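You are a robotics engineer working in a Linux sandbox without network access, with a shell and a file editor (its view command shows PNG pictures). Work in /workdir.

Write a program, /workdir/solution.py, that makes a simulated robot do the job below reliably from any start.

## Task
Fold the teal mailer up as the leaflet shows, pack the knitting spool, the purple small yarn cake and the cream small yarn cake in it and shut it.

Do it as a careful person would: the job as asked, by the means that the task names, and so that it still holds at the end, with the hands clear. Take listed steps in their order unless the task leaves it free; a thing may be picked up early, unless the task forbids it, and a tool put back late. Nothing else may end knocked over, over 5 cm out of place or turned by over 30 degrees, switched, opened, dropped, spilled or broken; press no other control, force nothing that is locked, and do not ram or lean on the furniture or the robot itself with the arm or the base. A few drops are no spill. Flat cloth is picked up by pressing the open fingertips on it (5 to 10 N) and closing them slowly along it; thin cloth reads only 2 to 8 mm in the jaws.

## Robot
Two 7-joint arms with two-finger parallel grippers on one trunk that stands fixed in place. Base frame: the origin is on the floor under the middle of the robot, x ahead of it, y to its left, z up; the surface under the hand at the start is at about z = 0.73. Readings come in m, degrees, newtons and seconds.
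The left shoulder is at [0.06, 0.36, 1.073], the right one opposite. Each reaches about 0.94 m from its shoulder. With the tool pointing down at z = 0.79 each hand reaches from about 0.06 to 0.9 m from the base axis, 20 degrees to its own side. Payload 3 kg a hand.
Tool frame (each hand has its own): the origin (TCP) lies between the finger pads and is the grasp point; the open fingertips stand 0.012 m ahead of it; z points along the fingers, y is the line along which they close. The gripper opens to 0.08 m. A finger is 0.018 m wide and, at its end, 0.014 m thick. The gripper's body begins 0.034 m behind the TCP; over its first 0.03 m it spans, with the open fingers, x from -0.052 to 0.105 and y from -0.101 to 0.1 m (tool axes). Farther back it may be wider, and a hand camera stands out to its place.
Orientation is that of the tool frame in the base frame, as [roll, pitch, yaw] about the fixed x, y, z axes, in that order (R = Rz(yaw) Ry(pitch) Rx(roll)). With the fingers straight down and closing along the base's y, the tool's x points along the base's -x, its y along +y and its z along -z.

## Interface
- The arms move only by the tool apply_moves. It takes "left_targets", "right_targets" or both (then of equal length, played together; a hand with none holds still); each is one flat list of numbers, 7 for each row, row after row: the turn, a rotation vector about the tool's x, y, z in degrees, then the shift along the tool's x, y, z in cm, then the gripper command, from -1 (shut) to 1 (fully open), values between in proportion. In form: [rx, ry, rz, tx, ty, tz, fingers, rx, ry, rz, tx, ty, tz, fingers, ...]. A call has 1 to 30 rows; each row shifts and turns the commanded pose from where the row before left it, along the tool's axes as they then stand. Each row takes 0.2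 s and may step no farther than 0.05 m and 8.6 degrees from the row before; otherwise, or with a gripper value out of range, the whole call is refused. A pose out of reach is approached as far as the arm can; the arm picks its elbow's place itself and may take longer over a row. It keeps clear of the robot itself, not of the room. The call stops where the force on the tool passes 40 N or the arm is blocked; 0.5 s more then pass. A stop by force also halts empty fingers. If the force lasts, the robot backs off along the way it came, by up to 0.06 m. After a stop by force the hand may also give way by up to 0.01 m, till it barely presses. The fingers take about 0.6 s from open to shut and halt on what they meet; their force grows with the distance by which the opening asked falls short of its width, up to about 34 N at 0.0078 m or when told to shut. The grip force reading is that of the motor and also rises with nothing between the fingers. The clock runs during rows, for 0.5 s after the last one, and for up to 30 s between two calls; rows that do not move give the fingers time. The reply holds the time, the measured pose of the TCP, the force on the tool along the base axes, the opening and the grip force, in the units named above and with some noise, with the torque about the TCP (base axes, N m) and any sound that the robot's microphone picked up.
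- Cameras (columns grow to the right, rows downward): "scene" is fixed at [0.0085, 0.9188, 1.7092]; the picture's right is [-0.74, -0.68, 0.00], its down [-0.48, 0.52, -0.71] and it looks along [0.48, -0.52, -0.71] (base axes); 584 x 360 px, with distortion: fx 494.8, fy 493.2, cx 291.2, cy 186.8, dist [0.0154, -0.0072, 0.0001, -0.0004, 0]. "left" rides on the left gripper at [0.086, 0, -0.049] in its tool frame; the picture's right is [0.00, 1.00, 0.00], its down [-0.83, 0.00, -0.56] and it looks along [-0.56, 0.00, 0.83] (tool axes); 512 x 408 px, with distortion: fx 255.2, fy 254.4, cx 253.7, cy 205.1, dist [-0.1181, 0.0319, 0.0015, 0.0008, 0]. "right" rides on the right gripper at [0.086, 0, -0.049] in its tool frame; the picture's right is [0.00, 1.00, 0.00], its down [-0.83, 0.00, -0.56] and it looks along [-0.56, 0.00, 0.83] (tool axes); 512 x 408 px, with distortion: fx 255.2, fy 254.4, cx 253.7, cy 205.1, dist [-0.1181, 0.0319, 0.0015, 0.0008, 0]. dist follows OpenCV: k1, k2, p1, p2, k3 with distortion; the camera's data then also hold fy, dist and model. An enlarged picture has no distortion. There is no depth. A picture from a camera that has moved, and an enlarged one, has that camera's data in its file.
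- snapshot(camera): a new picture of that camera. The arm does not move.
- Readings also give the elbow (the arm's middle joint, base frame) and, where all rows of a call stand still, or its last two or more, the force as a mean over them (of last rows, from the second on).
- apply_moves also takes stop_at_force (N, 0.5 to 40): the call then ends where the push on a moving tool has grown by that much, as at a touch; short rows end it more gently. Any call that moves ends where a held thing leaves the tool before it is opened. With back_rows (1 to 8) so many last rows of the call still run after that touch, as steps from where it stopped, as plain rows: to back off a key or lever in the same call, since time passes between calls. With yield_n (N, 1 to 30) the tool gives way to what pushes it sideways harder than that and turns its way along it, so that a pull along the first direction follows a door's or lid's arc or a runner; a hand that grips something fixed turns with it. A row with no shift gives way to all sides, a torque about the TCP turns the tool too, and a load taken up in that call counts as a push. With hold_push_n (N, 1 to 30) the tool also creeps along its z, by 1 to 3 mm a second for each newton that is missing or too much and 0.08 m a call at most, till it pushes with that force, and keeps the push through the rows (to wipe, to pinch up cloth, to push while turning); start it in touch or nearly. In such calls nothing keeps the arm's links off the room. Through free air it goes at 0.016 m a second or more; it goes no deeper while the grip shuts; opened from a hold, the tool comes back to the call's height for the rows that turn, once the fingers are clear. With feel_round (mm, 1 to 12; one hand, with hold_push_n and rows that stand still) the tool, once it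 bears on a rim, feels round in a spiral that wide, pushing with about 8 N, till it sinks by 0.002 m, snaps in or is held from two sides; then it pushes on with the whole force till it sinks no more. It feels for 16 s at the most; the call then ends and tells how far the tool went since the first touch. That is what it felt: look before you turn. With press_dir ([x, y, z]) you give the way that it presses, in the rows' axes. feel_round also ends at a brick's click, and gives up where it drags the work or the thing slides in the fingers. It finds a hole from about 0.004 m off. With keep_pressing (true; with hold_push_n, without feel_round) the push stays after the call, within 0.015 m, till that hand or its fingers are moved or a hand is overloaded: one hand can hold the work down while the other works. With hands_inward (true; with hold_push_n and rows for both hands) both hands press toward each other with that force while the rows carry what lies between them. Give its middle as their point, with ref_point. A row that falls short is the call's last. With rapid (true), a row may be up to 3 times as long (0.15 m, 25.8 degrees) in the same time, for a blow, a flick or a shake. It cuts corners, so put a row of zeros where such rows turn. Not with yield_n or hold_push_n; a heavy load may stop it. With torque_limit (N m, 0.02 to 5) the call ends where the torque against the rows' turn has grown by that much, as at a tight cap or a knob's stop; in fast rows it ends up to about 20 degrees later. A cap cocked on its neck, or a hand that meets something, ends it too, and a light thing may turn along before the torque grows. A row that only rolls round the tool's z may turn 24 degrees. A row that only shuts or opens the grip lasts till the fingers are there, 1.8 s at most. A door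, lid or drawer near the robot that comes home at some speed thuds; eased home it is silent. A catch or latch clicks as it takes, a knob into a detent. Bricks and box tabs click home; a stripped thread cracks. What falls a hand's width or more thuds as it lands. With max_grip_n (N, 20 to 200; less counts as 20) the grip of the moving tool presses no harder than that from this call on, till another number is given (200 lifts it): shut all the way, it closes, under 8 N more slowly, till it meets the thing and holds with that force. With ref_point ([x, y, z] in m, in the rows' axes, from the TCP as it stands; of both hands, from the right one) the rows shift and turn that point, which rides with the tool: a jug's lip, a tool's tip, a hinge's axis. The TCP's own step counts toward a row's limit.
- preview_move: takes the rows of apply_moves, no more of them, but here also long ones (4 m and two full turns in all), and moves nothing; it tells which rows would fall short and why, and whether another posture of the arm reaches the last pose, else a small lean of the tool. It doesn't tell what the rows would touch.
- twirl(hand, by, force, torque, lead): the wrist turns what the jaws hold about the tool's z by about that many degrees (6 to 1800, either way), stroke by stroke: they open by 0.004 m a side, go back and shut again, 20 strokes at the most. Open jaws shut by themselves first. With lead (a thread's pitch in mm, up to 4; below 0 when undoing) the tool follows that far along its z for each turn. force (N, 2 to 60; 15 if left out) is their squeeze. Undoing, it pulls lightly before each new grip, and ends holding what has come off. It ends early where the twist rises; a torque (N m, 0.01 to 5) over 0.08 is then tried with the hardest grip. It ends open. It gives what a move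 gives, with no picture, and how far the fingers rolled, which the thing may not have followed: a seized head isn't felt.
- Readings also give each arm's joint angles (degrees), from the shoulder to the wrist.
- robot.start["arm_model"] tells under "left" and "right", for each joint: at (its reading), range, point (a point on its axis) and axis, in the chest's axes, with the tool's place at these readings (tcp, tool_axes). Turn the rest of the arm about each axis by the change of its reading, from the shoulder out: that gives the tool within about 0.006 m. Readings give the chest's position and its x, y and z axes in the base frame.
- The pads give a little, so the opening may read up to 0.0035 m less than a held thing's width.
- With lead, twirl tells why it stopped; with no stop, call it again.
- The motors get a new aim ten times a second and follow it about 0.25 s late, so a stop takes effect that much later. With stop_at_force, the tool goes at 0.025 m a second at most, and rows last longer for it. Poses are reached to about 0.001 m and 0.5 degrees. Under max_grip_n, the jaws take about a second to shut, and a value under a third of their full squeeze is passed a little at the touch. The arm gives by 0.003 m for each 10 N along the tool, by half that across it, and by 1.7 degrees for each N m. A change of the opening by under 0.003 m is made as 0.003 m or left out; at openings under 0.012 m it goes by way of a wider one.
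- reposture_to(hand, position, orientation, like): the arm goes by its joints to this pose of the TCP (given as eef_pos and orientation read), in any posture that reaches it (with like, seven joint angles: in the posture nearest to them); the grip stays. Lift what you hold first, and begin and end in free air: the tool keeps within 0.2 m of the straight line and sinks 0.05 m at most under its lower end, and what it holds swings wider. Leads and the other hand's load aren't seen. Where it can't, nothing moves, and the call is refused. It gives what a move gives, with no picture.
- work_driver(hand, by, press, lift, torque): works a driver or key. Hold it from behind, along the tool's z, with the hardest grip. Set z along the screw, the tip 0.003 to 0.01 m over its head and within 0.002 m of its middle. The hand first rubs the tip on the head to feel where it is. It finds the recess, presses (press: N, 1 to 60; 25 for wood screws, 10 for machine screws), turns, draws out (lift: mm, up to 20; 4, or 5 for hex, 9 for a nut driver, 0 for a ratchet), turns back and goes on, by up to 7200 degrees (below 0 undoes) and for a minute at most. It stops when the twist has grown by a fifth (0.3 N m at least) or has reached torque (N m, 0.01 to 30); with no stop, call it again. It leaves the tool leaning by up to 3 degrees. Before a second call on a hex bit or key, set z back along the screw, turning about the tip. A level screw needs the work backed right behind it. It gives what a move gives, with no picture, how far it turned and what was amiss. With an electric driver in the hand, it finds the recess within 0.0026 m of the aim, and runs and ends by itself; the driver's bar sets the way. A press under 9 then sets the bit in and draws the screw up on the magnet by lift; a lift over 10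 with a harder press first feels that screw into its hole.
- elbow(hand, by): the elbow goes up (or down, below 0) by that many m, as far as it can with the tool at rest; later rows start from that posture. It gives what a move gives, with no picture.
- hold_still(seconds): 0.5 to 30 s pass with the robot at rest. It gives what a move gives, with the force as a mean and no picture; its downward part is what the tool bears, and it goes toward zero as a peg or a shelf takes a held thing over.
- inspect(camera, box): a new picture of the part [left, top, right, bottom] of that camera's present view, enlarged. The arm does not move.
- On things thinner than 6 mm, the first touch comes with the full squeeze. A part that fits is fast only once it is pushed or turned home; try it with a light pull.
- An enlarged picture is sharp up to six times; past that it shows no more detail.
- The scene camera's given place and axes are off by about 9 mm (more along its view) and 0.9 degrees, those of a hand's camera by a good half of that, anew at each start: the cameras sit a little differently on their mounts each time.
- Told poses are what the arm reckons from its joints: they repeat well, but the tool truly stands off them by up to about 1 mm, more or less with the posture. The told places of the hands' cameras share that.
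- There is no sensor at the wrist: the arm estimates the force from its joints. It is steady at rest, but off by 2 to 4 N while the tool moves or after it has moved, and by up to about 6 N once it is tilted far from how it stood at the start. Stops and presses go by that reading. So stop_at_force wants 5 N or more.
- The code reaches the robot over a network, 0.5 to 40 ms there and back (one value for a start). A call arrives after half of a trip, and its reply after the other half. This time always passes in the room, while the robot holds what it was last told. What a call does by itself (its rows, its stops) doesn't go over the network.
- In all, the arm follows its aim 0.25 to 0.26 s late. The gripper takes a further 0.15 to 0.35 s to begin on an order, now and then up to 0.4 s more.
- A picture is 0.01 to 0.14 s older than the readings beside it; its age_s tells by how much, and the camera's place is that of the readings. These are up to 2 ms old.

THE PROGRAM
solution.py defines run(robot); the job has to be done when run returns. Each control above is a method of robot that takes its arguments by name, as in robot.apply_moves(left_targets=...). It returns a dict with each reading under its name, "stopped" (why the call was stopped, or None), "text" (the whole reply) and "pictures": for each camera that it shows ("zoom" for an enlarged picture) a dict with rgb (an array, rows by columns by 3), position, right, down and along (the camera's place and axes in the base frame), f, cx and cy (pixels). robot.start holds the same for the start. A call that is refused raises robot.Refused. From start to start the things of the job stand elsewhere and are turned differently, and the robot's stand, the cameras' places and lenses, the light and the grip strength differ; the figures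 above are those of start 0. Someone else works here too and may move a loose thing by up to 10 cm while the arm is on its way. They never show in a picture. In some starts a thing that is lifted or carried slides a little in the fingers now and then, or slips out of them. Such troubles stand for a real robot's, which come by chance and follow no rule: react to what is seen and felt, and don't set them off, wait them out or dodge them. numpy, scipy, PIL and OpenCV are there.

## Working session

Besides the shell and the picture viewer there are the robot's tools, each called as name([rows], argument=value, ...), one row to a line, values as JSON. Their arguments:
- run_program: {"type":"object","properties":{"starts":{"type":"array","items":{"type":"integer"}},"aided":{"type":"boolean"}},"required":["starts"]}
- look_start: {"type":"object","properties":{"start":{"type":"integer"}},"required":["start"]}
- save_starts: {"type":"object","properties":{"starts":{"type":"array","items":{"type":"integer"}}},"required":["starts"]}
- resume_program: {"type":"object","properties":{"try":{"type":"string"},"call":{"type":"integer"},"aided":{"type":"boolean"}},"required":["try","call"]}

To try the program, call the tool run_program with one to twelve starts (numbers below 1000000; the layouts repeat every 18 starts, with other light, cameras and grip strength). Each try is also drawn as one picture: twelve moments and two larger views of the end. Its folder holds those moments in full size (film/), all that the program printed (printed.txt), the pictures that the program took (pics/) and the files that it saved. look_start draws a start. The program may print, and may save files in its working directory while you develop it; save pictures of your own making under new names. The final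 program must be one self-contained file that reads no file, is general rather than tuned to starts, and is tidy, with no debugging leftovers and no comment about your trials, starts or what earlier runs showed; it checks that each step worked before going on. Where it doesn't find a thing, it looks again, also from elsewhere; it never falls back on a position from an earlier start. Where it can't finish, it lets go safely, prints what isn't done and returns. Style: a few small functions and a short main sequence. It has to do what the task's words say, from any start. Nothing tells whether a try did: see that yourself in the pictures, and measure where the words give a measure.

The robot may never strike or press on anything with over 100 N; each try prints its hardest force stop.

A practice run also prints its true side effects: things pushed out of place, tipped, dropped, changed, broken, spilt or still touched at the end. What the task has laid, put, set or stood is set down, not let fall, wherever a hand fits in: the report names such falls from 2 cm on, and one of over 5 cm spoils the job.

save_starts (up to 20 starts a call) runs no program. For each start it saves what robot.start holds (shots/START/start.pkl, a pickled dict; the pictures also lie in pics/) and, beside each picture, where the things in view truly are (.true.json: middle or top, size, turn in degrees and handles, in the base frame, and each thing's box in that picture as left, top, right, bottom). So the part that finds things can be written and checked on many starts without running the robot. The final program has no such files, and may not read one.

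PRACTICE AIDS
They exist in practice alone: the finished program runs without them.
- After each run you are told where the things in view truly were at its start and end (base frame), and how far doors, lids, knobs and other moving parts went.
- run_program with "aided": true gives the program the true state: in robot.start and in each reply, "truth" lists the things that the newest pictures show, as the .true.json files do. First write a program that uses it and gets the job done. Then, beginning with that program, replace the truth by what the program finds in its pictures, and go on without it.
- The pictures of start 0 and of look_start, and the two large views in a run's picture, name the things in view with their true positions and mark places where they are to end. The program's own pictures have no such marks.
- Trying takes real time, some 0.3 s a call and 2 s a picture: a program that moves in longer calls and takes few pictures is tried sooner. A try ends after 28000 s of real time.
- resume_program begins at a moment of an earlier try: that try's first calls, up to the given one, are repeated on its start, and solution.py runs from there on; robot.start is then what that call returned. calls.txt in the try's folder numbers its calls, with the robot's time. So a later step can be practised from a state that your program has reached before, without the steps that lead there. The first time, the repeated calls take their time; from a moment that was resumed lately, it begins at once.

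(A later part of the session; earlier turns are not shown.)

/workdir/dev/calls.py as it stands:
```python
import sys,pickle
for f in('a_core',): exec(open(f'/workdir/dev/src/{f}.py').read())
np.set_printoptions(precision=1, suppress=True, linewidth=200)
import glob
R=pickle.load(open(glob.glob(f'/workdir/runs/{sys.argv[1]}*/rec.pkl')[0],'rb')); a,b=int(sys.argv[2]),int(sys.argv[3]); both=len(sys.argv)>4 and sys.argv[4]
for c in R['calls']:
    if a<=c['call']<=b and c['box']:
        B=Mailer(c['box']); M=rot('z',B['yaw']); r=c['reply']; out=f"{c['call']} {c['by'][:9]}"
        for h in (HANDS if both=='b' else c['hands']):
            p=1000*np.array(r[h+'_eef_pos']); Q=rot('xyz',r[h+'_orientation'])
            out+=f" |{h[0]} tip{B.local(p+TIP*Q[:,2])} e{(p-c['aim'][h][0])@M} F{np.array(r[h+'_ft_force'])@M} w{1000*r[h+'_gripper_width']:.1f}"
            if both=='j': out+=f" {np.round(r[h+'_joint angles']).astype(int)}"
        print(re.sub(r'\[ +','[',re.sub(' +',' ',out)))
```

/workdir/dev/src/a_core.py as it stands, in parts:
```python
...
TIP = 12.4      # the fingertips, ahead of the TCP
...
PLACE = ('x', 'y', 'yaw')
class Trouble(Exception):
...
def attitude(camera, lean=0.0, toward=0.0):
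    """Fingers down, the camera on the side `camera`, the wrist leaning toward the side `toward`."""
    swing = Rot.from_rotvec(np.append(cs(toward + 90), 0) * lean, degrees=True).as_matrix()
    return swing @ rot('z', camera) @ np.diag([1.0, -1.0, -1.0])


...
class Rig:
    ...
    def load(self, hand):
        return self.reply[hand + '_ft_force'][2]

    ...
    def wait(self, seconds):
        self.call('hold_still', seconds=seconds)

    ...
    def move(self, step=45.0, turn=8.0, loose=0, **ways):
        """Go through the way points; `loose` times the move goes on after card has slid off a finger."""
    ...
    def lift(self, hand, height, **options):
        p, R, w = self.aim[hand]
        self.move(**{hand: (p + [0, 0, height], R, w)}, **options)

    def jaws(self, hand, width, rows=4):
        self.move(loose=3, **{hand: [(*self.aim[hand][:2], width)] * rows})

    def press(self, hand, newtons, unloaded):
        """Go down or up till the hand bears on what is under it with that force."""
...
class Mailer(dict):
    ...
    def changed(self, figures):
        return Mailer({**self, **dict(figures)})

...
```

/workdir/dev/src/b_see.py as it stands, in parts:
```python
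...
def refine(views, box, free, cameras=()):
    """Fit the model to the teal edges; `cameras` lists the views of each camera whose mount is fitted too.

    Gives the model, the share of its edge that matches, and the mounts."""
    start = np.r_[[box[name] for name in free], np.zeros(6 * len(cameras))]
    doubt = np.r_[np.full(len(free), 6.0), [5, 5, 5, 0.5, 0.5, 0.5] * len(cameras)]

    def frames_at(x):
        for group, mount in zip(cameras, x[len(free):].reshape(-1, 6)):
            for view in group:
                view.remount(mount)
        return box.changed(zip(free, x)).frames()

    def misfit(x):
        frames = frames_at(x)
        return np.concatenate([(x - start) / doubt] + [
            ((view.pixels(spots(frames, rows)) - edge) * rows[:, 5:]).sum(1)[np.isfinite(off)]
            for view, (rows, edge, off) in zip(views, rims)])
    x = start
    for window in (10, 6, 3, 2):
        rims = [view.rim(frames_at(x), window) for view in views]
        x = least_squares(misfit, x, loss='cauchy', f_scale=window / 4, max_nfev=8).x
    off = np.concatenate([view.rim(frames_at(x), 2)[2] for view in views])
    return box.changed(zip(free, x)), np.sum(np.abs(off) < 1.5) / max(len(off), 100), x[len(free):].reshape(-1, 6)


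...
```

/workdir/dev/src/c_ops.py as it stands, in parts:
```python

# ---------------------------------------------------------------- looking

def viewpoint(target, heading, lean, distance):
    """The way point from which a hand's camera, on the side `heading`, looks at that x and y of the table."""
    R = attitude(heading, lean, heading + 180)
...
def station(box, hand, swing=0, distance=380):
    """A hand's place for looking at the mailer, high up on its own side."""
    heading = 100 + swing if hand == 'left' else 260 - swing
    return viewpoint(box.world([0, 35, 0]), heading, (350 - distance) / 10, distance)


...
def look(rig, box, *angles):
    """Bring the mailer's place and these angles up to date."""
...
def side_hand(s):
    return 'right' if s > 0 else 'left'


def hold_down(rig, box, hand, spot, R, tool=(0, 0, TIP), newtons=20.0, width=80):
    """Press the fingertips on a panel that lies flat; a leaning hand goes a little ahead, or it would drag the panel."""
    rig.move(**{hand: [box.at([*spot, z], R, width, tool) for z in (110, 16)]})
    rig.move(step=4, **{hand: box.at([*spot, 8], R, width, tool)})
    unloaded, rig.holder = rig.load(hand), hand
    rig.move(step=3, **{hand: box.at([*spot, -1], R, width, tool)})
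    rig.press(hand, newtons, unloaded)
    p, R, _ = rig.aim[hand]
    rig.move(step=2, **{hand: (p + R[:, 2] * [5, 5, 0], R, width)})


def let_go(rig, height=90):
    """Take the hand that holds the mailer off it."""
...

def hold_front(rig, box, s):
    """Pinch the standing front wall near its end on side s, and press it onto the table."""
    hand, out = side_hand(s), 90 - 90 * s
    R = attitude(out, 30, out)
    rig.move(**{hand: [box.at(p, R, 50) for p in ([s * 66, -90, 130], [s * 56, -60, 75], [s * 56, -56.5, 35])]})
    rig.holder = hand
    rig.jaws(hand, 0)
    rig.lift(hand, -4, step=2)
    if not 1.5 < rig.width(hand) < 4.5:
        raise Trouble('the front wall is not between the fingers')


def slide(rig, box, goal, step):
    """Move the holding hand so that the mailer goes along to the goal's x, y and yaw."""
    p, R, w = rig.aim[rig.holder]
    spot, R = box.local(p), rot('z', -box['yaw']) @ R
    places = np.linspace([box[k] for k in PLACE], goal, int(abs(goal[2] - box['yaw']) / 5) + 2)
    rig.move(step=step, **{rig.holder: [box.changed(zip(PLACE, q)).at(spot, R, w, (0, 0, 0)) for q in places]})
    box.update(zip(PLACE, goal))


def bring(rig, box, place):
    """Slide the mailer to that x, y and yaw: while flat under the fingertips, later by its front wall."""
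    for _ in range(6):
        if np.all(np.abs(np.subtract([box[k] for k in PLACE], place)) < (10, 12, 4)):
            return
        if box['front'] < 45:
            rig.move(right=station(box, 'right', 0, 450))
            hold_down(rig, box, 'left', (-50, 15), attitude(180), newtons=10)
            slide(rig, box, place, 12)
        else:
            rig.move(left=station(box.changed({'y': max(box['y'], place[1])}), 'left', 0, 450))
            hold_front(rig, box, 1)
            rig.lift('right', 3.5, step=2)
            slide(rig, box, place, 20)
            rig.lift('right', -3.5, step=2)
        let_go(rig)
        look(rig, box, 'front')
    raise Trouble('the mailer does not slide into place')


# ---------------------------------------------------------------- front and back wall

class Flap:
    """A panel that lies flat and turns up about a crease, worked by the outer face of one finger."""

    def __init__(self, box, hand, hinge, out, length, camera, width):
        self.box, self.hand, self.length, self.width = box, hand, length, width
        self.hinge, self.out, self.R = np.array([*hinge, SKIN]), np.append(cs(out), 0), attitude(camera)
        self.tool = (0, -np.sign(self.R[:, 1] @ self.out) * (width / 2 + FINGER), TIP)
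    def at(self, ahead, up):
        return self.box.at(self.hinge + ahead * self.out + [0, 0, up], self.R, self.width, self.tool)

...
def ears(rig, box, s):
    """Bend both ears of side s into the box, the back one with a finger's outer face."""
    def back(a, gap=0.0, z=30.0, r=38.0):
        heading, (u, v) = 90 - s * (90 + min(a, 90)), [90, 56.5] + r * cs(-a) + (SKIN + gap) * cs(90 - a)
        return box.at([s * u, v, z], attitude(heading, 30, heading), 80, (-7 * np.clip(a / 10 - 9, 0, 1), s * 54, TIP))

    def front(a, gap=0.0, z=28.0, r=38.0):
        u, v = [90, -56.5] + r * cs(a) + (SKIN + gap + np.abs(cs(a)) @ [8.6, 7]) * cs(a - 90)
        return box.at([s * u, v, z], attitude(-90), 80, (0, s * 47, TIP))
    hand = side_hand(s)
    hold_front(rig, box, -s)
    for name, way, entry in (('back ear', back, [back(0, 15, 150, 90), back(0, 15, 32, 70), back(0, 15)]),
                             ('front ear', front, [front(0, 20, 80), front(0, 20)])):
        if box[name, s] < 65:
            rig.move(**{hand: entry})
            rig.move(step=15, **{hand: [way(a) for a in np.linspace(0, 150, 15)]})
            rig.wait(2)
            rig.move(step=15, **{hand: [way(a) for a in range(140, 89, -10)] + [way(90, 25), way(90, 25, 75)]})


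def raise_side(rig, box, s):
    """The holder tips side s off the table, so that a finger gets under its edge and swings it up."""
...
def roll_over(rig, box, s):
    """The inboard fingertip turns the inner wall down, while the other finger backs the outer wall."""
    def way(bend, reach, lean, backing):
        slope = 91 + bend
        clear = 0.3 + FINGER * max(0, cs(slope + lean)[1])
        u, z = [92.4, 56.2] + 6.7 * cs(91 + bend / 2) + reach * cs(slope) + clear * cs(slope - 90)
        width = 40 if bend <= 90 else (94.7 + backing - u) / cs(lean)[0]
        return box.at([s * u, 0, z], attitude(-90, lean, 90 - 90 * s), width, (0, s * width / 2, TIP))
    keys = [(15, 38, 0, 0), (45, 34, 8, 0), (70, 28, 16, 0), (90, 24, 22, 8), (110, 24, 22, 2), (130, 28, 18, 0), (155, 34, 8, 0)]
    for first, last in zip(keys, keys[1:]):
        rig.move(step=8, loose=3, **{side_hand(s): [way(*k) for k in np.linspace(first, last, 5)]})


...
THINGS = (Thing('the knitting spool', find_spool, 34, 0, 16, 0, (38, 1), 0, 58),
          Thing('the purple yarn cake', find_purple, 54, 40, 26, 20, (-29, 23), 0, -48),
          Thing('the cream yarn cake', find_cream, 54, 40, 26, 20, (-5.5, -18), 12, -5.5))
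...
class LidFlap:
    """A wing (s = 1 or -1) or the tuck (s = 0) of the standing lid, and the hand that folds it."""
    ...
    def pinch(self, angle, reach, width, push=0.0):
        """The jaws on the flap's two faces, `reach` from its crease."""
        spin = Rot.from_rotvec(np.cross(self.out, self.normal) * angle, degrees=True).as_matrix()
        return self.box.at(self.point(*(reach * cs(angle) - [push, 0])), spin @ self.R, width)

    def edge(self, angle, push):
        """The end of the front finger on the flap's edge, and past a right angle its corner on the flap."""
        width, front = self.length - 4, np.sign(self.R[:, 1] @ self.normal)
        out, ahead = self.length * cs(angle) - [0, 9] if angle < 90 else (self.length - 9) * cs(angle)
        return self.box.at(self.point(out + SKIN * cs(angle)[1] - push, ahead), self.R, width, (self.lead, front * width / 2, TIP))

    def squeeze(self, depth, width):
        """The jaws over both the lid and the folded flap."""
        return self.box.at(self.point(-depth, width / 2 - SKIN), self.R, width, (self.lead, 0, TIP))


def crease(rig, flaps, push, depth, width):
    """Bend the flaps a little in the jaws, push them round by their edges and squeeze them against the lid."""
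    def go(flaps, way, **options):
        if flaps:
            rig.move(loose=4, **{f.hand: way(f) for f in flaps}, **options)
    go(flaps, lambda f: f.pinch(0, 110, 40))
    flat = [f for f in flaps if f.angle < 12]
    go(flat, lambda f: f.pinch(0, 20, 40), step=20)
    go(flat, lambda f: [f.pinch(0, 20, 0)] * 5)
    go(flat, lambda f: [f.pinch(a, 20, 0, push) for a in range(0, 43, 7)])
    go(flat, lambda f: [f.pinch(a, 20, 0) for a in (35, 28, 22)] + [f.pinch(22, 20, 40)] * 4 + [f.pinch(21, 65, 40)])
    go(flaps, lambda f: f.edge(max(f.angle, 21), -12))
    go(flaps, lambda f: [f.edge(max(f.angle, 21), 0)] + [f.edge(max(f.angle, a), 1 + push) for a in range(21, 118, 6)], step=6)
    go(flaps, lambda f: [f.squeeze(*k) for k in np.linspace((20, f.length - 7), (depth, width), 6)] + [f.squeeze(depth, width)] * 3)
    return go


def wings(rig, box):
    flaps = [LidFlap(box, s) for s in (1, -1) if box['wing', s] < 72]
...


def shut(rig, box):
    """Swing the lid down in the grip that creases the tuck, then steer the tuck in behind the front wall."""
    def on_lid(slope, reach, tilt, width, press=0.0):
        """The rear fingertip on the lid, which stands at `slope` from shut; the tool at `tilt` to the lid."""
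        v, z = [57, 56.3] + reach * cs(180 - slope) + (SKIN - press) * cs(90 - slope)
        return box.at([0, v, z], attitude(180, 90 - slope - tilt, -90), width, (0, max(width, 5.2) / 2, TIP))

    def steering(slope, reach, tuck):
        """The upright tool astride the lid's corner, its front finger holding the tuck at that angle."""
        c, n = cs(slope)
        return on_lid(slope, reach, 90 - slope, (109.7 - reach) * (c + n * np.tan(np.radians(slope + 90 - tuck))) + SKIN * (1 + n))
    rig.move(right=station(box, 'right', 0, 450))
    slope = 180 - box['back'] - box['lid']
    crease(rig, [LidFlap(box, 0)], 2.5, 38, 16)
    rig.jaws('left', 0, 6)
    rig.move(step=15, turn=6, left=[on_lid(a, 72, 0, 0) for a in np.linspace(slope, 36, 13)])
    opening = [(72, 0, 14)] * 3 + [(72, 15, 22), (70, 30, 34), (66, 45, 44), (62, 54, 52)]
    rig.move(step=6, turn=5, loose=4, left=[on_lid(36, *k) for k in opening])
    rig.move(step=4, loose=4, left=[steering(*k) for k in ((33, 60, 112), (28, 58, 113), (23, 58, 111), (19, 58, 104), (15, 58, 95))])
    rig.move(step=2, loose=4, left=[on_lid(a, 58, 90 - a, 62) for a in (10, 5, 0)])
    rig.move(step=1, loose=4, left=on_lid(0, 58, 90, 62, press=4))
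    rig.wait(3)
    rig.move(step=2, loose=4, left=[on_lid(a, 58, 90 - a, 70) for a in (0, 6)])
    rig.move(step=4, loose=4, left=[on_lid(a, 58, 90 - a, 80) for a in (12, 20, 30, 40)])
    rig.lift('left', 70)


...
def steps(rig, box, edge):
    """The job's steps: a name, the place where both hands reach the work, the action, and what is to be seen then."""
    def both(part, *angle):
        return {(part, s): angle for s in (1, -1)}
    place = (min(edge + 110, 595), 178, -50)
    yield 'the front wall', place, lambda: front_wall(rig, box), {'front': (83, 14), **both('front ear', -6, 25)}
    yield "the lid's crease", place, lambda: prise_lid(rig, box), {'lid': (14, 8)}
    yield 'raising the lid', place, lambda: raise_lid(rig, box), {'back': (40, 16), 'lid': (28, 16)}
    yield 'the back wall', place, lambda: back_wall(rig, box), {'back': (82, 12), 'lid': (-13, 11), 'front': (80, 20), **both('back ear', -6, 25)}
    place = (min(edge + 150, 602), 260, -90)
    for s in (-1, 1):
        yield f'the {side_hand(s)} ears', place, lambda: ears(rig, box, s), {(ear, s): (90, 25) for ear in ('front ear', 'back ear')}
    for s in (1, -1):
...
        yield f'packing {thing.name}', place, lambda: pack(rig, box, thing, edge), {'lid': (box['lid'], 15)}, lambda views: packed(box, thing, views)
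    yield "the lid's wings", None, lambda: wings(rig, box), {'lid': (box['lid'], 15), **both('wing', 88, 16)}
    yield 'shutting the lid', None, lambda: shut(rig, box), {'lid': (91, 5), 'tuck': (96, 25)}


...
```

```bash
cd /workdir && python dev/calls.py 058_start19 200 213 | cut -c1-200; echo; python dev/calls.py 058_start19 236 246 | cut -c1-200; echo; python dev/calls.py 058_start20 252 258 | cut -c1-200; echo;  python dev/calls.py 058_start28 347 353 | cut -c1-200; grep -n "def latch\|def lock\|def snap" -A22 dev/ops.py | head -60
```

```text
200 latch |r tip[86.3 -0.8 20.2] e[-1.6 -0.8 2.2] F[-5.1 -0.1 4.6] w15.8
201 latch |r tip[88.7 -0.1 19.4] e[0.7 -0.1 1.4] F[-0.6 -0.1 5.9] w9.0
202 latch |r tip[89.6 0.8 14.1] e[0.2 0.7 4.1] F[1.7 -3.2 7. ] w13.0
203 latch |r tip[89.6 0.9 13.9] e[0.1 0.8 3.9] F[1.2 -2.7 6.2] w13.0
204 press |r tip[89.1 1. 13.6] e[-0.3 0.9 7.6] F[4.1 -5.6 14.2] w13.0
205 press |r tip[88.3 1.7 13.7] e[-1. 1.5 11.7] F[5.2 -7.2 21.2] w13.0
206 press |r tip[88.2 1.7 13.7] e[-1.1 1.5 14.5] F[7.4 -9.4 24.7] w13.0
207 press |r tip[88. 1.8 13.6] e[-1.3 1.6 16.2] F[9.1 -11.1 28.6] w13.0
208 latch |r tip[87.7 2.8 13.7] e[-1.8 2.7 16.3] F[6. -6.4 27.6] w9.3
209 press |r tip[87.7 2.8 13.6] e[-1.8 2.7 17.2] F[6.1 -7.3 29.3] w9.3
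210 latch |r tip[88.2 2.4 13.7] e[-1.3 2.3 17.3] F[0.3 -0.1 0.2] w13.3
211 press |r tip[86.2 2.7 12.3] e[-3.1 2.5 19.9] F[6.1 -5.9 32.4] w13.3
212 latch |r tip[86.4 2.9 12.6] e[-2.9 2.7 20.2] F[0.6 -0.2 0.7] w24.2
213 latch |r tip[90.8 0.2 20. ] e[0.8 0.2 0. ] F[-0.6 -0.3 -1.8] w24.2

236 roll_over |l tip[-80.4 0.2 37.7] e[-0.5 0.2 1.8] F[-2.9 -0.9 5.8] w30.7
237 roll_over |l tip[-83.5 0.5 26.3] e[-0.2 0.5 1.3] F[-1.1 -1.6 2.7] w21.4
238 latch |l tip[-83.6 0.2 23.9] e[1.3 0.2 3.9] F[0.4 -1.3 11.1] w22.0
239 latch |l tip[-85.2 0.5 24. ] e[2.6 0.5 6. ] F[3.9 -4.2 16.9] w20.8
240 latch |l tip[-85.5 0.5 24.1] e[2.2 0.5 6.1] F[3. -2.8 17. ] w19.8
241 latch |l tip[-85.8 0.5 24.1] e[3.4 0.5 14.1] F[5.8 -9.6 36.4] w19.5
242 latch |l tip[-85.9 0.6 24.1] e[3.3 0.6 14.1] F[5.3 -9.5 36.4] w19.2
243 press |l tip[-86. 0.6 24.1] e[3.2 0.6 12.6] F[5.7 -8.8 34.1] w19.2
244 press |l tip[-86. 0.6 24.1] e[3.2 0.6 11.7] F[5.9 -7.6 31.6] w19.2
245 latch |l tip[-86.2 0.8 24.1] e[3. 0.7 11.7] F[5.5 -7.8 31.5] w18.6
246 latch |l tip[-86.8 0.8 24.6] e[2.3 0.8 12.2] F[-1.7 -0.4 3.7] w16.7

252 roll_over |l tip[-82.3 0. 54.2] e[-0.1 0. 1. ] F[-0.5 -0.8 3.1] w40.0
253 roll_over |l tip[-81.2 0. 46.3] e[-0.6 0. 1.2] F[-1.8 3.6 5.1] w35.7
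254 roll_over |l tip[-81.7 0.5 38.7] e[-2. 0.5 2.8] F[-2.7 -0.2 7.4] w30.7
255 roll_over |l tip[-83.8 -0.1 26.1] e[-0.6 -0.1 1.1] F[0.4 1.1 2.6] w23.5
256 latch |l tip[-85. 0.7 23.5] e[-0.1 0.6 3.5] F[-2.3 -2.9 11.6] w21.5
257 latch |l tip[-85.8 0.7 23.5] e[2. 0.6 5.5] F[3.5 -3.3 16.1] w20.0
258 latch |l tip[-85.8 0.8 23.6] e[2. 0.7 5.6] F[2.6 -4.9 17.3] w19.1

347 roll_over |r tip[83.7 0.9 26.8] e[0.5 0.8 1.8] F[-1.6 -0.9 2.8] w21.8
348 latch |r tip[85.5 0.3 20.5] e[0.5 0.3 0.5] F[-2.7 0.2 1.9] w21.8
349 latch |r tip[87.4 0.3 19.1] e[-0.6 0.2 1.1] F[-3.1 -0.4 1.8] w15.0
350 latch |r tip[89.5 0.6 18.6] e[1.5 0.6 0.6] F[3.1 0.3 1.7] w9.3
351 latch |r tip[89.8 1. 13.6] e[0.4 1. 3.6] F[1.7 -2.1 6.1] w13.1
352 latch |r tip[89.8 1. 13.6] e[0.4 1. 3.6] F[1.4 -2.3 6.1] w13.1
353 press |r tip[88.9 1. 13.5] e[-0.5 0.9 7.5] F[2.5 -3. 12.3] w13.1
235:def latch(rig, box, s):
236-    """Press the ridge with the palm while the jaws squeeze and ease, till the tabs click."""
237-    hand, R, clicks = side_hand(s), attitude(-90), rig.clicks
238-    free = rig.force(hand)[2] - 6
239-    rig.move(step=3, turn=2, loose=3, **{hand: [box.at([s * u, 0, z], R, w) for u, z, w in ((85, 20, 20), (87.5, 17, 15), (89.5, 13, 14))]})
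240-    log('straddled')
241-    rig.press(hand, 26, free)
242-    log('pressed')
243-    for _ in range(4):
244-        if rig.clicks >= clicks + 2:
245-            break
246-        rig.move(loose=3, **{hand: [rig.shifted(hand, width=0)] * 8})
247-        log('shut')
248-        rig.move(loose=3, **{hand: [rig.shifted(hand, width=14)] * 8})
249-        log('eased')
250-        rig.press(hand, 28, free)
251-    rig.move(step=4, loose=3, **{hand: [rig.shifted(hand, width=24)] * 3 + [box.at([s * 90, 0, 20], R, 24)]})
252-    rig.move(**{hand: box.at([s * 90, 0, 90], R, 24)})
253-    log('off', True)
254-
255-
256-def pick(rig, centre, heading, opening, hold, height, lean):
257-    R = attitude(heading, lean, heading)
```

```bash
cd /workdir && cp -r dev/src dev/src_058 && python - <<'E'
def sub(p,pairs):
    s=open(p).read()
    for a,b in pairs:
        if isinstance(a,tuple):
            i=s.index(a[0]); j=s.index(a[1],i); s=s[:i]+b+s[j:]
        else:
            assert s.count(a)==1,(a,s.count(a)); s=s.replace(a,b)
    open(p,'w').write(s)
open('dev/ed.py','w').write('''def sub(p,pairs):
    p=f'/workdir/dev/src/{p}.py' if '/' not in p else p
    s=open(p).read()
    for a,b in pairs:
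        if isinstance(a,tuple):
            i=s.index(a[0]); j=s.index(a[1],i); s=s[:i]+b+s[j:]
        else:
            assert s.count(a)==1,(a,s.count(a)); s=s.replace(a,b)
    open(p,'w').write(s)
''')
sub('dev/src/a_core.py',[
(("        for _ in range(4):\n            missing","\n\n\n# ------"),"""        missing = 2.0
        for _ in range(5):
            self.lift(hand, -np.clip(missing / 3.5, -4, 4), step=3, loose=3)
            missing = newtons - (self.load(hand) - unloaded)
            if abs(missing) < 2.5:
                break"""),
])
sub('dev/src/b_see.py',[
("    return box.changed(zip(free, x)), np.sum(","    return box.changed(zip(free, x)), np.sum("),
])
sub('dev/src/c_ops.py',[
("a leaning hand goes a little ahead, or it would drag the panel.","a leaning hand also shoves it the way that it points."),
("R[:, 2] * [5, 5, 0]","R[:, 2] * [9, 9, 0]"),
(("def hold_front(rig","def slide("),'''def pinch(rig, hand, way, thickness):
    """Grip a standing wall, and press it onto the table."""
    rig.move(**{hand: way[0]})
    rig.move(step=15, **{hand: way[1:]})
    rig.holder = hand
    rig.jaws(hand, 0)
    rig.lift(hand, -4, step=2)
    if abs(rig.width(hand) - thickness) > 1.6:
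        raise Trouble('the wall is not between the fingers')


def hold_front(rig, box, s):
    R = attitude(90 - 90 * s, 30, 90 - 90 * s)
    pinch(rig, side_hand(s), [box.at([s * u, v, z], R, 50) for u, v, z in ((66, -90, 130), (56, -60, 75), (56, -56.5, 35))], 3)


def hold_side(rig, box, s):
    R = attitude(-90, 25, -90)
    pinch(rig, side_hand(s), [box.at([s * 90, v, z], R, 28) for v, z in ((-80, 135), (-45, 72), (-36, 46))], 9.5)


'''),
(("def bring(rig","# ------"),'''def bring(rig, box, place):
    """Slide the mailer to that x, y and yaw: while flat under the fingertips, which slip, and later by a wall."""
    gain = 1.0
    for _ in range(12):
        now = np.array([box[k] for k in PLACE])
        if np.all(np.abs(place - now) < (11, 14, 5)):
            return
        way = (place - now) * (1, 1, gain)
        way[2] = np.clip(way[2], -110, 110)
        if box['front'] < 45:
            rig.move(right=station(box, 'right', 0, 450))
            hold_down(rig, box, 'left', (-30, 20), attitude(180), newtons=10)
            slide(rig, box, now + way, 12)
            box.update(zip(PLACE, place))
        else:
            rig.move(left=station(box.changed({'y': max(box['y'], place[1])}), 'left', 0, 450))
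            (hold_side if box['outer', 1] > 80 else hold_front)(rig, box, 1)
            rig.lift('right', 3.5, step=2)
            slide(rig, box, now + way, 20)
            rig.lift('right', -3.5, step=2)
        let_go(rig)
        look(rig, box, 'front')
        if abs(way[2]) > 5:
            gain = 1 / np.clip((box['yaw'] - now[2]) / way[2], 0.25, 1)
    raise Trouble('the mailer does not slide into place')


'''),
("(130, 28, 18, 0), (155, 34, 8, 0)]","(130, 31, 17, 0), (148, 42, 6, 0)]"),
(("def latch(rig","# ------"),'''def latch(rig, box, s, home):
    """Squeeze the doubled wall and press its ridge with the palm, by turns, till `home` clicks have been heard."""
    def astride(u, z, width):
        return box.at([s * u, 0, z], attitude(-90), width)
    hand = side_hand(s)
    rig.move(step=2, turn=2, loose=3, **{hand: astride(83.5, 18, 22)})
    for _ in range(5):
        rig.move(step=2, loose=3, **{hand: astride(88, 19.5, 14)})
        unloaded = np.clip(rig.load(hand), -3, 3)
        rig.jaws(hand, 0, 8)
        rig.move(step=3, loose=3, **{hand: [astride(89.5, 18, 13)] * 4 + [astride(89.5, 10, 13)]})
        rig.press(hand, 27, unloaded)
        for width in (0, 13):
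            if rig.clicks < home:
                rig.jaws(hand, width, 6)
        rig.press(hand, 27, unloaded)
        if rig.clicks >= home:
            break
    rig.jaws(hand, 24, 3)
    rig.move(step=4, loose=3, **{hand: astride(90, 20, 24)})
    rig.move(**{hand: astride(90, 100, 24)})


def side_wall(rig, box, s, home):
    hold_front(rig, box, -s)
    if box['outer', s] < 25:
        raise_side(rig, box, s)
    roll_over(rig, box, s)
    latch(rig, box, s, home)
    box.update({'front': 89.5, 'back': 89, ('front ear', s): 89.5, ('back ear', s): 89.5, ('ridge', s): 90, ('inner', s): 90})


'''),
("""    for first, last in zip(keys, keys[1:]):
        rig.move(step=8, loose=3, **{side_hand(s): [way(*k) for k in np.linspace(first, last, 5)]})
""","""    hand = side_hand(s)
    if box['outer', s] > 25:   # it has sprung back part way, or stands without its tabs being home
        keys = keys[4:] if box['outer', s] < 80 else keys[6:]
        wide = [box.at([s * u, 0, z], attitude(-90, 22, 90 - 90 * s), 80, (0, -s * 40, TIP)) for u, z in ((150, 130), (140, 36), (97, 41))]
        rig.move(**{hand: wide[0]})
        rig.move(step=8, loose=3, **{hand: wide[1:] + [way(*keys[0])]})
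    for first, last in zip(keys, keys[1:]):
        rig.move(step=8, loose=3, **{hand: [way(*k) for k in np.linspace(first, last, 5)]})
"""),
(("def crease(rig","    def on_lid("),'''def crease(rig, flap, push, depth, width):
    """Bend the flap a little in the jaws, push it round by its edge and squeeze it against the lid."""
    def go(way, **options):
        rig.move(loose=4, **{flap.hand: way}, **options)
    start = max(flap.angle, 21)
    go(flap.pinch(0, 110, 40))
    if flap.angle < 12:
        go(flap.pinch(0, 20, 40), step=15)
        go([flap.pinch(0, 20, 0)] * 5)
        if abs(rig.width(flap.hand) - 3) > 1.6:
            raise Trouble('the flap is not between the fingers')
        go([flap.pinch(a, 20, 0, push) for a in range(0, 50, 7)])
        go([flap.pinch(a, 20, 0) for a in (42, 35, 28, 22)] + [flap.pinch(22, 20, 40)] * 4 + [flap.pinch(21, 65, 40)])
    go(flap.edge(start, -12), step=20)
    go([flap.edge(start, 0)] + [flap.edge(max(start, a), 1 + push) for a in range(21, 118, 6)], step=6)
    go([flap.squeeze(*k) for k in np.linspace((20, flap.length - 7), (depth, width), 6)] + [flap.squeeze(depth, width)] * 3)


def wing(rig, box, s):
    flap = LidFlap(box, s)
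    rig.move(**{flap.hand: station(box, flap.hand, 0, 450)})
    hold_side(rig, box, -s)
    crease(rig, flap, 0, 30, 18)
    rig.wait(3)
    rig.move(step=15, loose=4, **{flap.hand: [flap.squeeze(30, 45)] * 3 + [flap.squeeze(depth, 55) for depth in (15, -15, -70)]})


def shut(rig, box):
    """Swing the lid down in the grip that creases the tuck, then steer the tuck in behind the front wall."""
'''),
(("    rig.move(right=station(box, 'right', 0, 450))\n    slope","    rig.move(step=4, loose=4, left=[steering"),'''    slope, away = 180 - box['back'] - box['lid'], station(box, 'right', 0, 450)
    if slope > 65:
        rig.move(left=station(box, 'left', 0, 450))
        hold_side(rig, box, 1)
        crease(rig, LidFlap(box, 0), 1, 38, 16)
        rig.jaws('left', 0, 6)
        if not 4.3 < rig.width('left') < 10:
            raise Trouble('the tuck is not folded over')
        let_go(rig, 15)
        rig.move(right=[box.at([190, -70, 130], attitude(-90, 25, -90), 40), away])
        rig.move(step=15, turn=6, left=[on_lid(a, 72, 0, 0) for a in np.linspace(slope, 36, 13)])
        opening = [(72, 0, 14)] * 3 + [(72, 15, 22), (70, 30, 34), (66, 45, 44), (62, 54, 52)]
        rig.move(step=6, turn=5, loose=4, left=[on_lid(36, *k) for k in opening])
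    else:   # the lid has sprung back part way
        rig.move(right=away, left=on_lid(slope, 62, 90 - slope, 80, press=-90))
        rig.move(step=8, loose=4, left=[on_lid(a, 62, 90 - a, 80) for a in (slope + 10, 36)] + [on_lid(36, 62, 54, 52)] * 3)
'''),
("""        yield f'the {side_hand(s)} wall', place, lambda: side_wall(rig, box, s), {(part, s): (89.6, 18) for part in ('outer', 'ridge', 'inner')}
    for thing, place in zip(THINGS, ((place[0], 170, -78), None, None)):
""","""        home = rig.clicks + 2
        yield f'the {side_hand(s)} wall', place, lambda: side_wall(rig, box, s, home), {('outer', s): (89.6, 8)}, lambda _: rig.clicks >= home
    place = (place[0], 170, -78)
    for thing in THINGS:
"""),
("""    yield "the lid's wings", None, lambda: wings(rig, box), {'lid': (box['lid'], 15), **both('wing', 88, 16)}
    yield 'shutting the lid', None,""","""    for s in (1, -1):
        yield f'the {side_hand(s)} wing', place, lambda: wing(rig, box, s), {('wing', s): (92, 20)}
    yield 'shutting the lid', None,"""),
("{'lid': (box['lid'], 15)}, lambda views","{}, lambda views"),
])
E
grep -n "'ridge'\|'inner'" dev/src/c_ops.py | cut -c1-160
```

```text
319:    box.update({'front': 89.5, 'back': 89, ('front ear', s): 89.5, ('back ear', s): 89.5, ('ridge', s): 90, ('inner', s): 90})
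```

```bash
cd /workdir && ls && ls dev dev/src runs | head -120 && wc -l dev/src/*.py && cat dev/src/a_core.py
```

```text
__pycache__
dev
pics
runs
shots
solution.py
start0
v
dev:
aid.py
calls.py
core.py
dry.py
dry2.py
e1.py
e10.py
e2.py
e3.py
e4.py
e5.py
e6.py
e7.py
e8.py
e9.py
e9b.py
ed.py
edges.pkl
f1.py
f2.py
fdata.py
geo.py
kin.py
kin2.py
layouts.py
lib0.py
log.py
mk.py
mk.sh
ops.py
ops_043.py
over.py
r1.py
r2.py
rect.py
relook.py
see.py
sim.py
src
src_058
t0.py
t1.py
t2.py
t3.py
tap.py
v1.py
v2.py
v3.py
v4.py
v5.py

dev/src:
a_core.py
b_see.py
c_ops.py

runs:
002_start0
003_start0
004_start0
005_start0
006_start0
007_start0
008_start0
009_start0
010_start0
011_start0
012_start0
013_start13
014_start13
015_start13
016_start13
017_start13
018_start13
019_start13
020_start13
021_start0
022_start0
023_start0
024_start0
025_start2
026_start2
027_start2
028_start0
029_start0
030_start0
031_start0
032_start0
033_start0
034_start0
035_start0
036_start0
037_start0
038_start0
039_start0
040_start0
041_start0
042_start0
043_start0
044_start2
045_start2
046_start1
046_start14
046_start2
046_start5
046_start8
046_start9
047_start0
048_start0
049_start0
050_start0
051_start0
052_start0
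053_start0
054_start0
055_start0
056_start0
057_start0
058_start19
  213 dev/src/a_core.py
  215 dev/src/b_see.py
  601 dev/src/c_ops.py
 1029 total
"""Fold the teal mailer, pack the spool and the two yarn cakes in it, and shut it.

Lengths are in mm and angles in degrees. The hand cameras follow the mailer by fitting a hinged model
of its panels to its teal silhouette; every step is checked that way and repeated where it fell short.
Card springs back, so each crease is bent well past the angle that it is to keep.
"""
import re
from contextlib import suppress

import cv2
import numpy as np
from scipy.optimize import least_squares
from scipy.spatial.transform import Rotation as Rot

HANDS = ('left', 'right')
TABLE = 730.0   # height of the table top
TIP = 12.4      # the fingertips, ahead of the TCP
FINGER = 14.0   # thickness of a fingertip
SKIN = 1.3      # half the thickness of the card
PLACE = ('x', 'y', 'yaw')


class Trouble(Exception):
    pass


# ---------------------------------------------------------------- the arms

def rot(axis, degrees):
    return Rot.from_euler(axis, degrees, degrees=True).as_matrix()


def cs(degrees):
    return np.array([np.cos(np.radians(degrees)), np.sin(np.radians(degrees))])


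def bearing(vector):
    return np.degrees(np.arctan2(vector[1], vector[0]))


def attitude(camera, lean=0.0, toward=0.0):
    """Fingers down, the camera on the side `camera`, the wrist leaning toward the side `toward`."""
    swing = Rot.from_rotvec(np.append(cs(toward + 90), 0) * lean, degrees=True).as_matrix()
    return swing @ rot('z', camera) @ np.diag([1.0, -1.0, -1.0])


def split(hand, R):
    """An attitude as lean vector and heading, the heading within the wrist's range."""
    axis = np.cross([0, 0, -1], R[:, 2])
    swing = axis / max(np.linalg.norm(axis), 1e-12) * bearing((-R[2, 2], np.linalg.norm(axis)))
    heading = bearing(Rot.from_rotvec(-swing, degrees=True).apply(R[:, 0]))
    low = -60 if hand == 'left' else 60
    return np.append(swing[:2], (heading - low) % 360 + low)


def rows_between(a, b, n):
    """The n rows of apply_moves that lead from a to b, each given as position, split attitude and opening."""
    way = np.linspace(a, b, n + 1)
    R = Rot.from_rotvec(way[:, 3:6] * [1, 1, 0], degrees=True) * Rot.from_matrix([attitude(h) for h in way[:, 5]])
    return np.column_stack([(R[:-1].inv() * R[1:]).as_rotvec(degrees=True),
                            R[:-1].inv().apply(np.diff(way[:, :3], axis=0)) / 10,
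                            np.clip(way[1:, 6] / 40 - 1, -1, 1)])


class Rig:
    """Both arms. A way point is (TCP position, attitude, opening)."""

    def __init__(self, robot):
        self.robot, self.reply = robot, robot.start
        self.aim = {h: (*self.pose(h), 80) for h in HANDS}
        self.mounts = {h: np.zeros(6) for h in HANDS}
        self.holder, self.clicks = None, 0

    def pose(self, hand):
        return 1000 * np.array(self.reply[hand + '_eef_pos']), rot('xyz', self.reply[hand + '_orientation'])

    def width(self, hand):
        return 1000 * self.reply[hand + '_gripper_width']

    def load(self, hand):
        return self.reply[hand + '_ft_force'][2]

    def view(self, hand):
        return View(self.robot.snapshot(camera=hand)['pictures'][hand], self.mounts[hand])

    def call(self, control, **arguments):
        try:
            self.reply = getattr(self.robot, control)(**arguments)
        except self.robot.Refused as why:
            raise Trouble(why)
        self.clicks += sum(line.count('click') for line in re.findall('^heard.*', self.reply['text'], re.M))

    def wait(self, seconds):
        self.call('hold_still', seconds=seconds)

    def go(self, **ways):
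        """Move through free air and end on the exact poses: rows are relative, so their errors add up."""
        self.move(**ways)
        for hand in ways:
            p, R, _ = self.aim[hand]
            self.call('reposture_to', hand=hand, position=(p / 1000).tolist(), like=list(self.reply[hand + '_joint angles']),
                      orientation=Rot.from_matrix(R).as_euler('xyz', degrees=True).tolist())

    def plan(self, ways, step, turn):
        """For each hand the way points cut into rows, and for each row the leg that it is on."""
        points = {h: [np.r_[p, split(h, R), w] for p, R, w in [self.aim[h]] + way] for h, way in ways.items()}
        rows, legs = {h: [] for h in ways}, []
        for leg, ends in enumerate(zip(*(zip(p, p[1:]) for p in points.values()))):
            fine = np.vstack([rows_between(a, b, 8) for a, b in ends])
            turns, shifts = np.linalg.norm(fine[:, :6].reshape(-1, 2, 3), axis=2).max(0) * [8, 80]
            n = max(1, int(np.ceil(max(turns / turn, shifts / step) - 1e-6)))
            legs += [leg] * n
            for h, (a, b) in zip(ways, ends):
                rows[h].extend(rows_between(a, b, n))
        return rows, legs

    def move(self, step=45.0, turn=8.0, loose=0, **ways):
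        """Go through the way points; `loose` times the move goes on after card has slid off a finger."""
        options = {k: ways.pop(k) for k in list(ways) if k not in HANDS}
        ways = {h: w if isinstance(w, list) else [w] for h, w in ways.items()}
        ways = {h: w + w[-1:] * (max(map(len, ways.values())) - len(w)) for h, w in ways.items()}
        rows, legs = self.plan(ways, step, turn)
        for k in range(0, len(legs), 30):
            targets = {h + '_targets': np.ravel(r[k:k + 30]).tolist() for h, r in rows.items()}
            self.call('apply_moves', **targets, **options)
            why = self.reply['stopped'] or ''.join(re.findall('.*out of reach.*', self.reply['text']))
            if why:
                row = re.search(r'row (\d+)', why)
                row = min(k + int(row[1]) - 1 if row else k, len(legs) - 1)
                for h in HANDS:
                    if h in ways or h in why:
                        self.aim[h] = (*self.pose(h), 40 * (rows[h][row][6] + 1) if h in ways else self.aim[h][2])
                if loose and 'left the tool' in why:
                    return self.move(step, turn, loose - 1, **{h: w[legs[row]:] for h, w in ways.items()}, **options)
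                raise Trouble(why)
        self.aim.update({h: w[-1] for h, w in ways.items()})

    def lift(self, hand, height, **options):
        p, R, w = self.aim[hand]
        self.move(**{hand: (p + [0, 0, height], R, w)}, **options)

    def jaws(self, hand, width, rows=4):
        self.move(loose=3, **{hand: [(*self.aim[hand][:2], width)] * rows})

    def press(self, hand, newtons, unloaded):
        """Go down or up till the hand bears on what is under it with that force."""
        missing = 2.0
        for _ in range(5):
            self.lift(hand, -np.clip(missing / 3.5, -4, 4), step=3, loose=3)
            missing = newtons - (self.load(hand) - unloaded)
            if abs(missing) < 2.5:
                break


# ---------------------------------------------------------------- the mailer

def blank():
    """The mailer's panels: the panel that each hangs on, a point of its crease, the way it points, its outline."""
    def both(half):
        return half + [(-u, v) for u, v in half[::-1]]
    panels = {'base': (None, (0, 0), 0, both([(93.4, -56.5), (93.4, 56.5)])),
              'front': ('base', (0, -56.5), -90, both([(4, -100.5), (12, -111), (90.5, -111), (90.5, -56.5)])),
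              'back': ('base', (0, 56.5), 90, both([(90.5, 56.5), (90.5, 111.5)])),
              'lid': ('back', (0, 111.5), 90, both([(82, 111.5), (82, 221.2)])),
              'tuck': ('lid', (0, 221.2), 90, both([(76.8, 221.2), (76.8, 252), (71.5, 264), (58, 270)]))}
    ear = [(90, 59.5), (139, 59.5), (142, 62.5), (142, 93.5), (117, 107.3), (90, 109)]
    wing = [(81.9, 113), (99, 121.5), (114, 137.5), (127.6, 160), (127.6, 199), (81.9, 215)]
    for s in (1, -1):
        for name, parent, crease, outline in (
                ('front ear', 'front', 90, [(u, -v) for u, v in ear]),
                ('back ear', 'back', 90, ear),
                ('outer', 'base', 93.4, [(93.4, -58), (148.3, -58), (148.3, 58), (93.4, 58)]),
                ('ridge', ('outer', s), 148.3, [(148.3, -53), (155, -53), (155, 53), (148.3, 53)]),
                ('inner', ('ridge', s), 155, [(155, -53), (208, -50.2), (208, 50.2), (155, 53)]),
                ('wing', 'lid', 81.9, wing)):
            panels[name, s] = (parent, (s * crease, 0), 90 - 90 * s, [(s * u, v) for u, v in outline])
    return panels


PANELS = blank()


class Mailer(dict):
    """The mailer's x, y and yaw and each panel's fold angle.

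    In its own frame u points to its right (side s = 1; left is s = -1), v toward the lid and z up."""

    def changed(self, figures):
        return Mailer({**self, **dict(figures)})

    def world(self, point):
        return rot('z', self['yaw']) @ point + [self['x'], self['y'], TABLE]

    def local(self, point):
        return (point - self.world([0, 0, 0])) @ rot('z', self['yaw'])

    def at(self, point, R, width, tool=(0, 0, TIP)):
        """The way point that puts the tool's point `tool` at `point`."""
        R = rot('z', self['yaw']) @ R
        return self.world(point) - R @ tool, R, width

    def frames(self):
        """Each panel's place in the base frame, as a matrix on its points (u, v, w, 1)."""
        frames = {}
        for name, (parent, crease, out, _) in PANELS.items():
            T = np.eye(4)
            if parent:
                T[:3, :3] = cv2.Rodrigues(np.append(cs(out - 90), 0) * np.radians(self[name]))[0]
                T[:3, 3] = (np.eye(3) - T[:3, :3]) @ [*crease, 0]
            else:
                T[:3] = np.column_stack([rot('z', self['yaw']), [self['x'], self['y'], TABLE + SKIN]])
            frames[name] = frames[parent] @ T if parent else T
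        return frames
```

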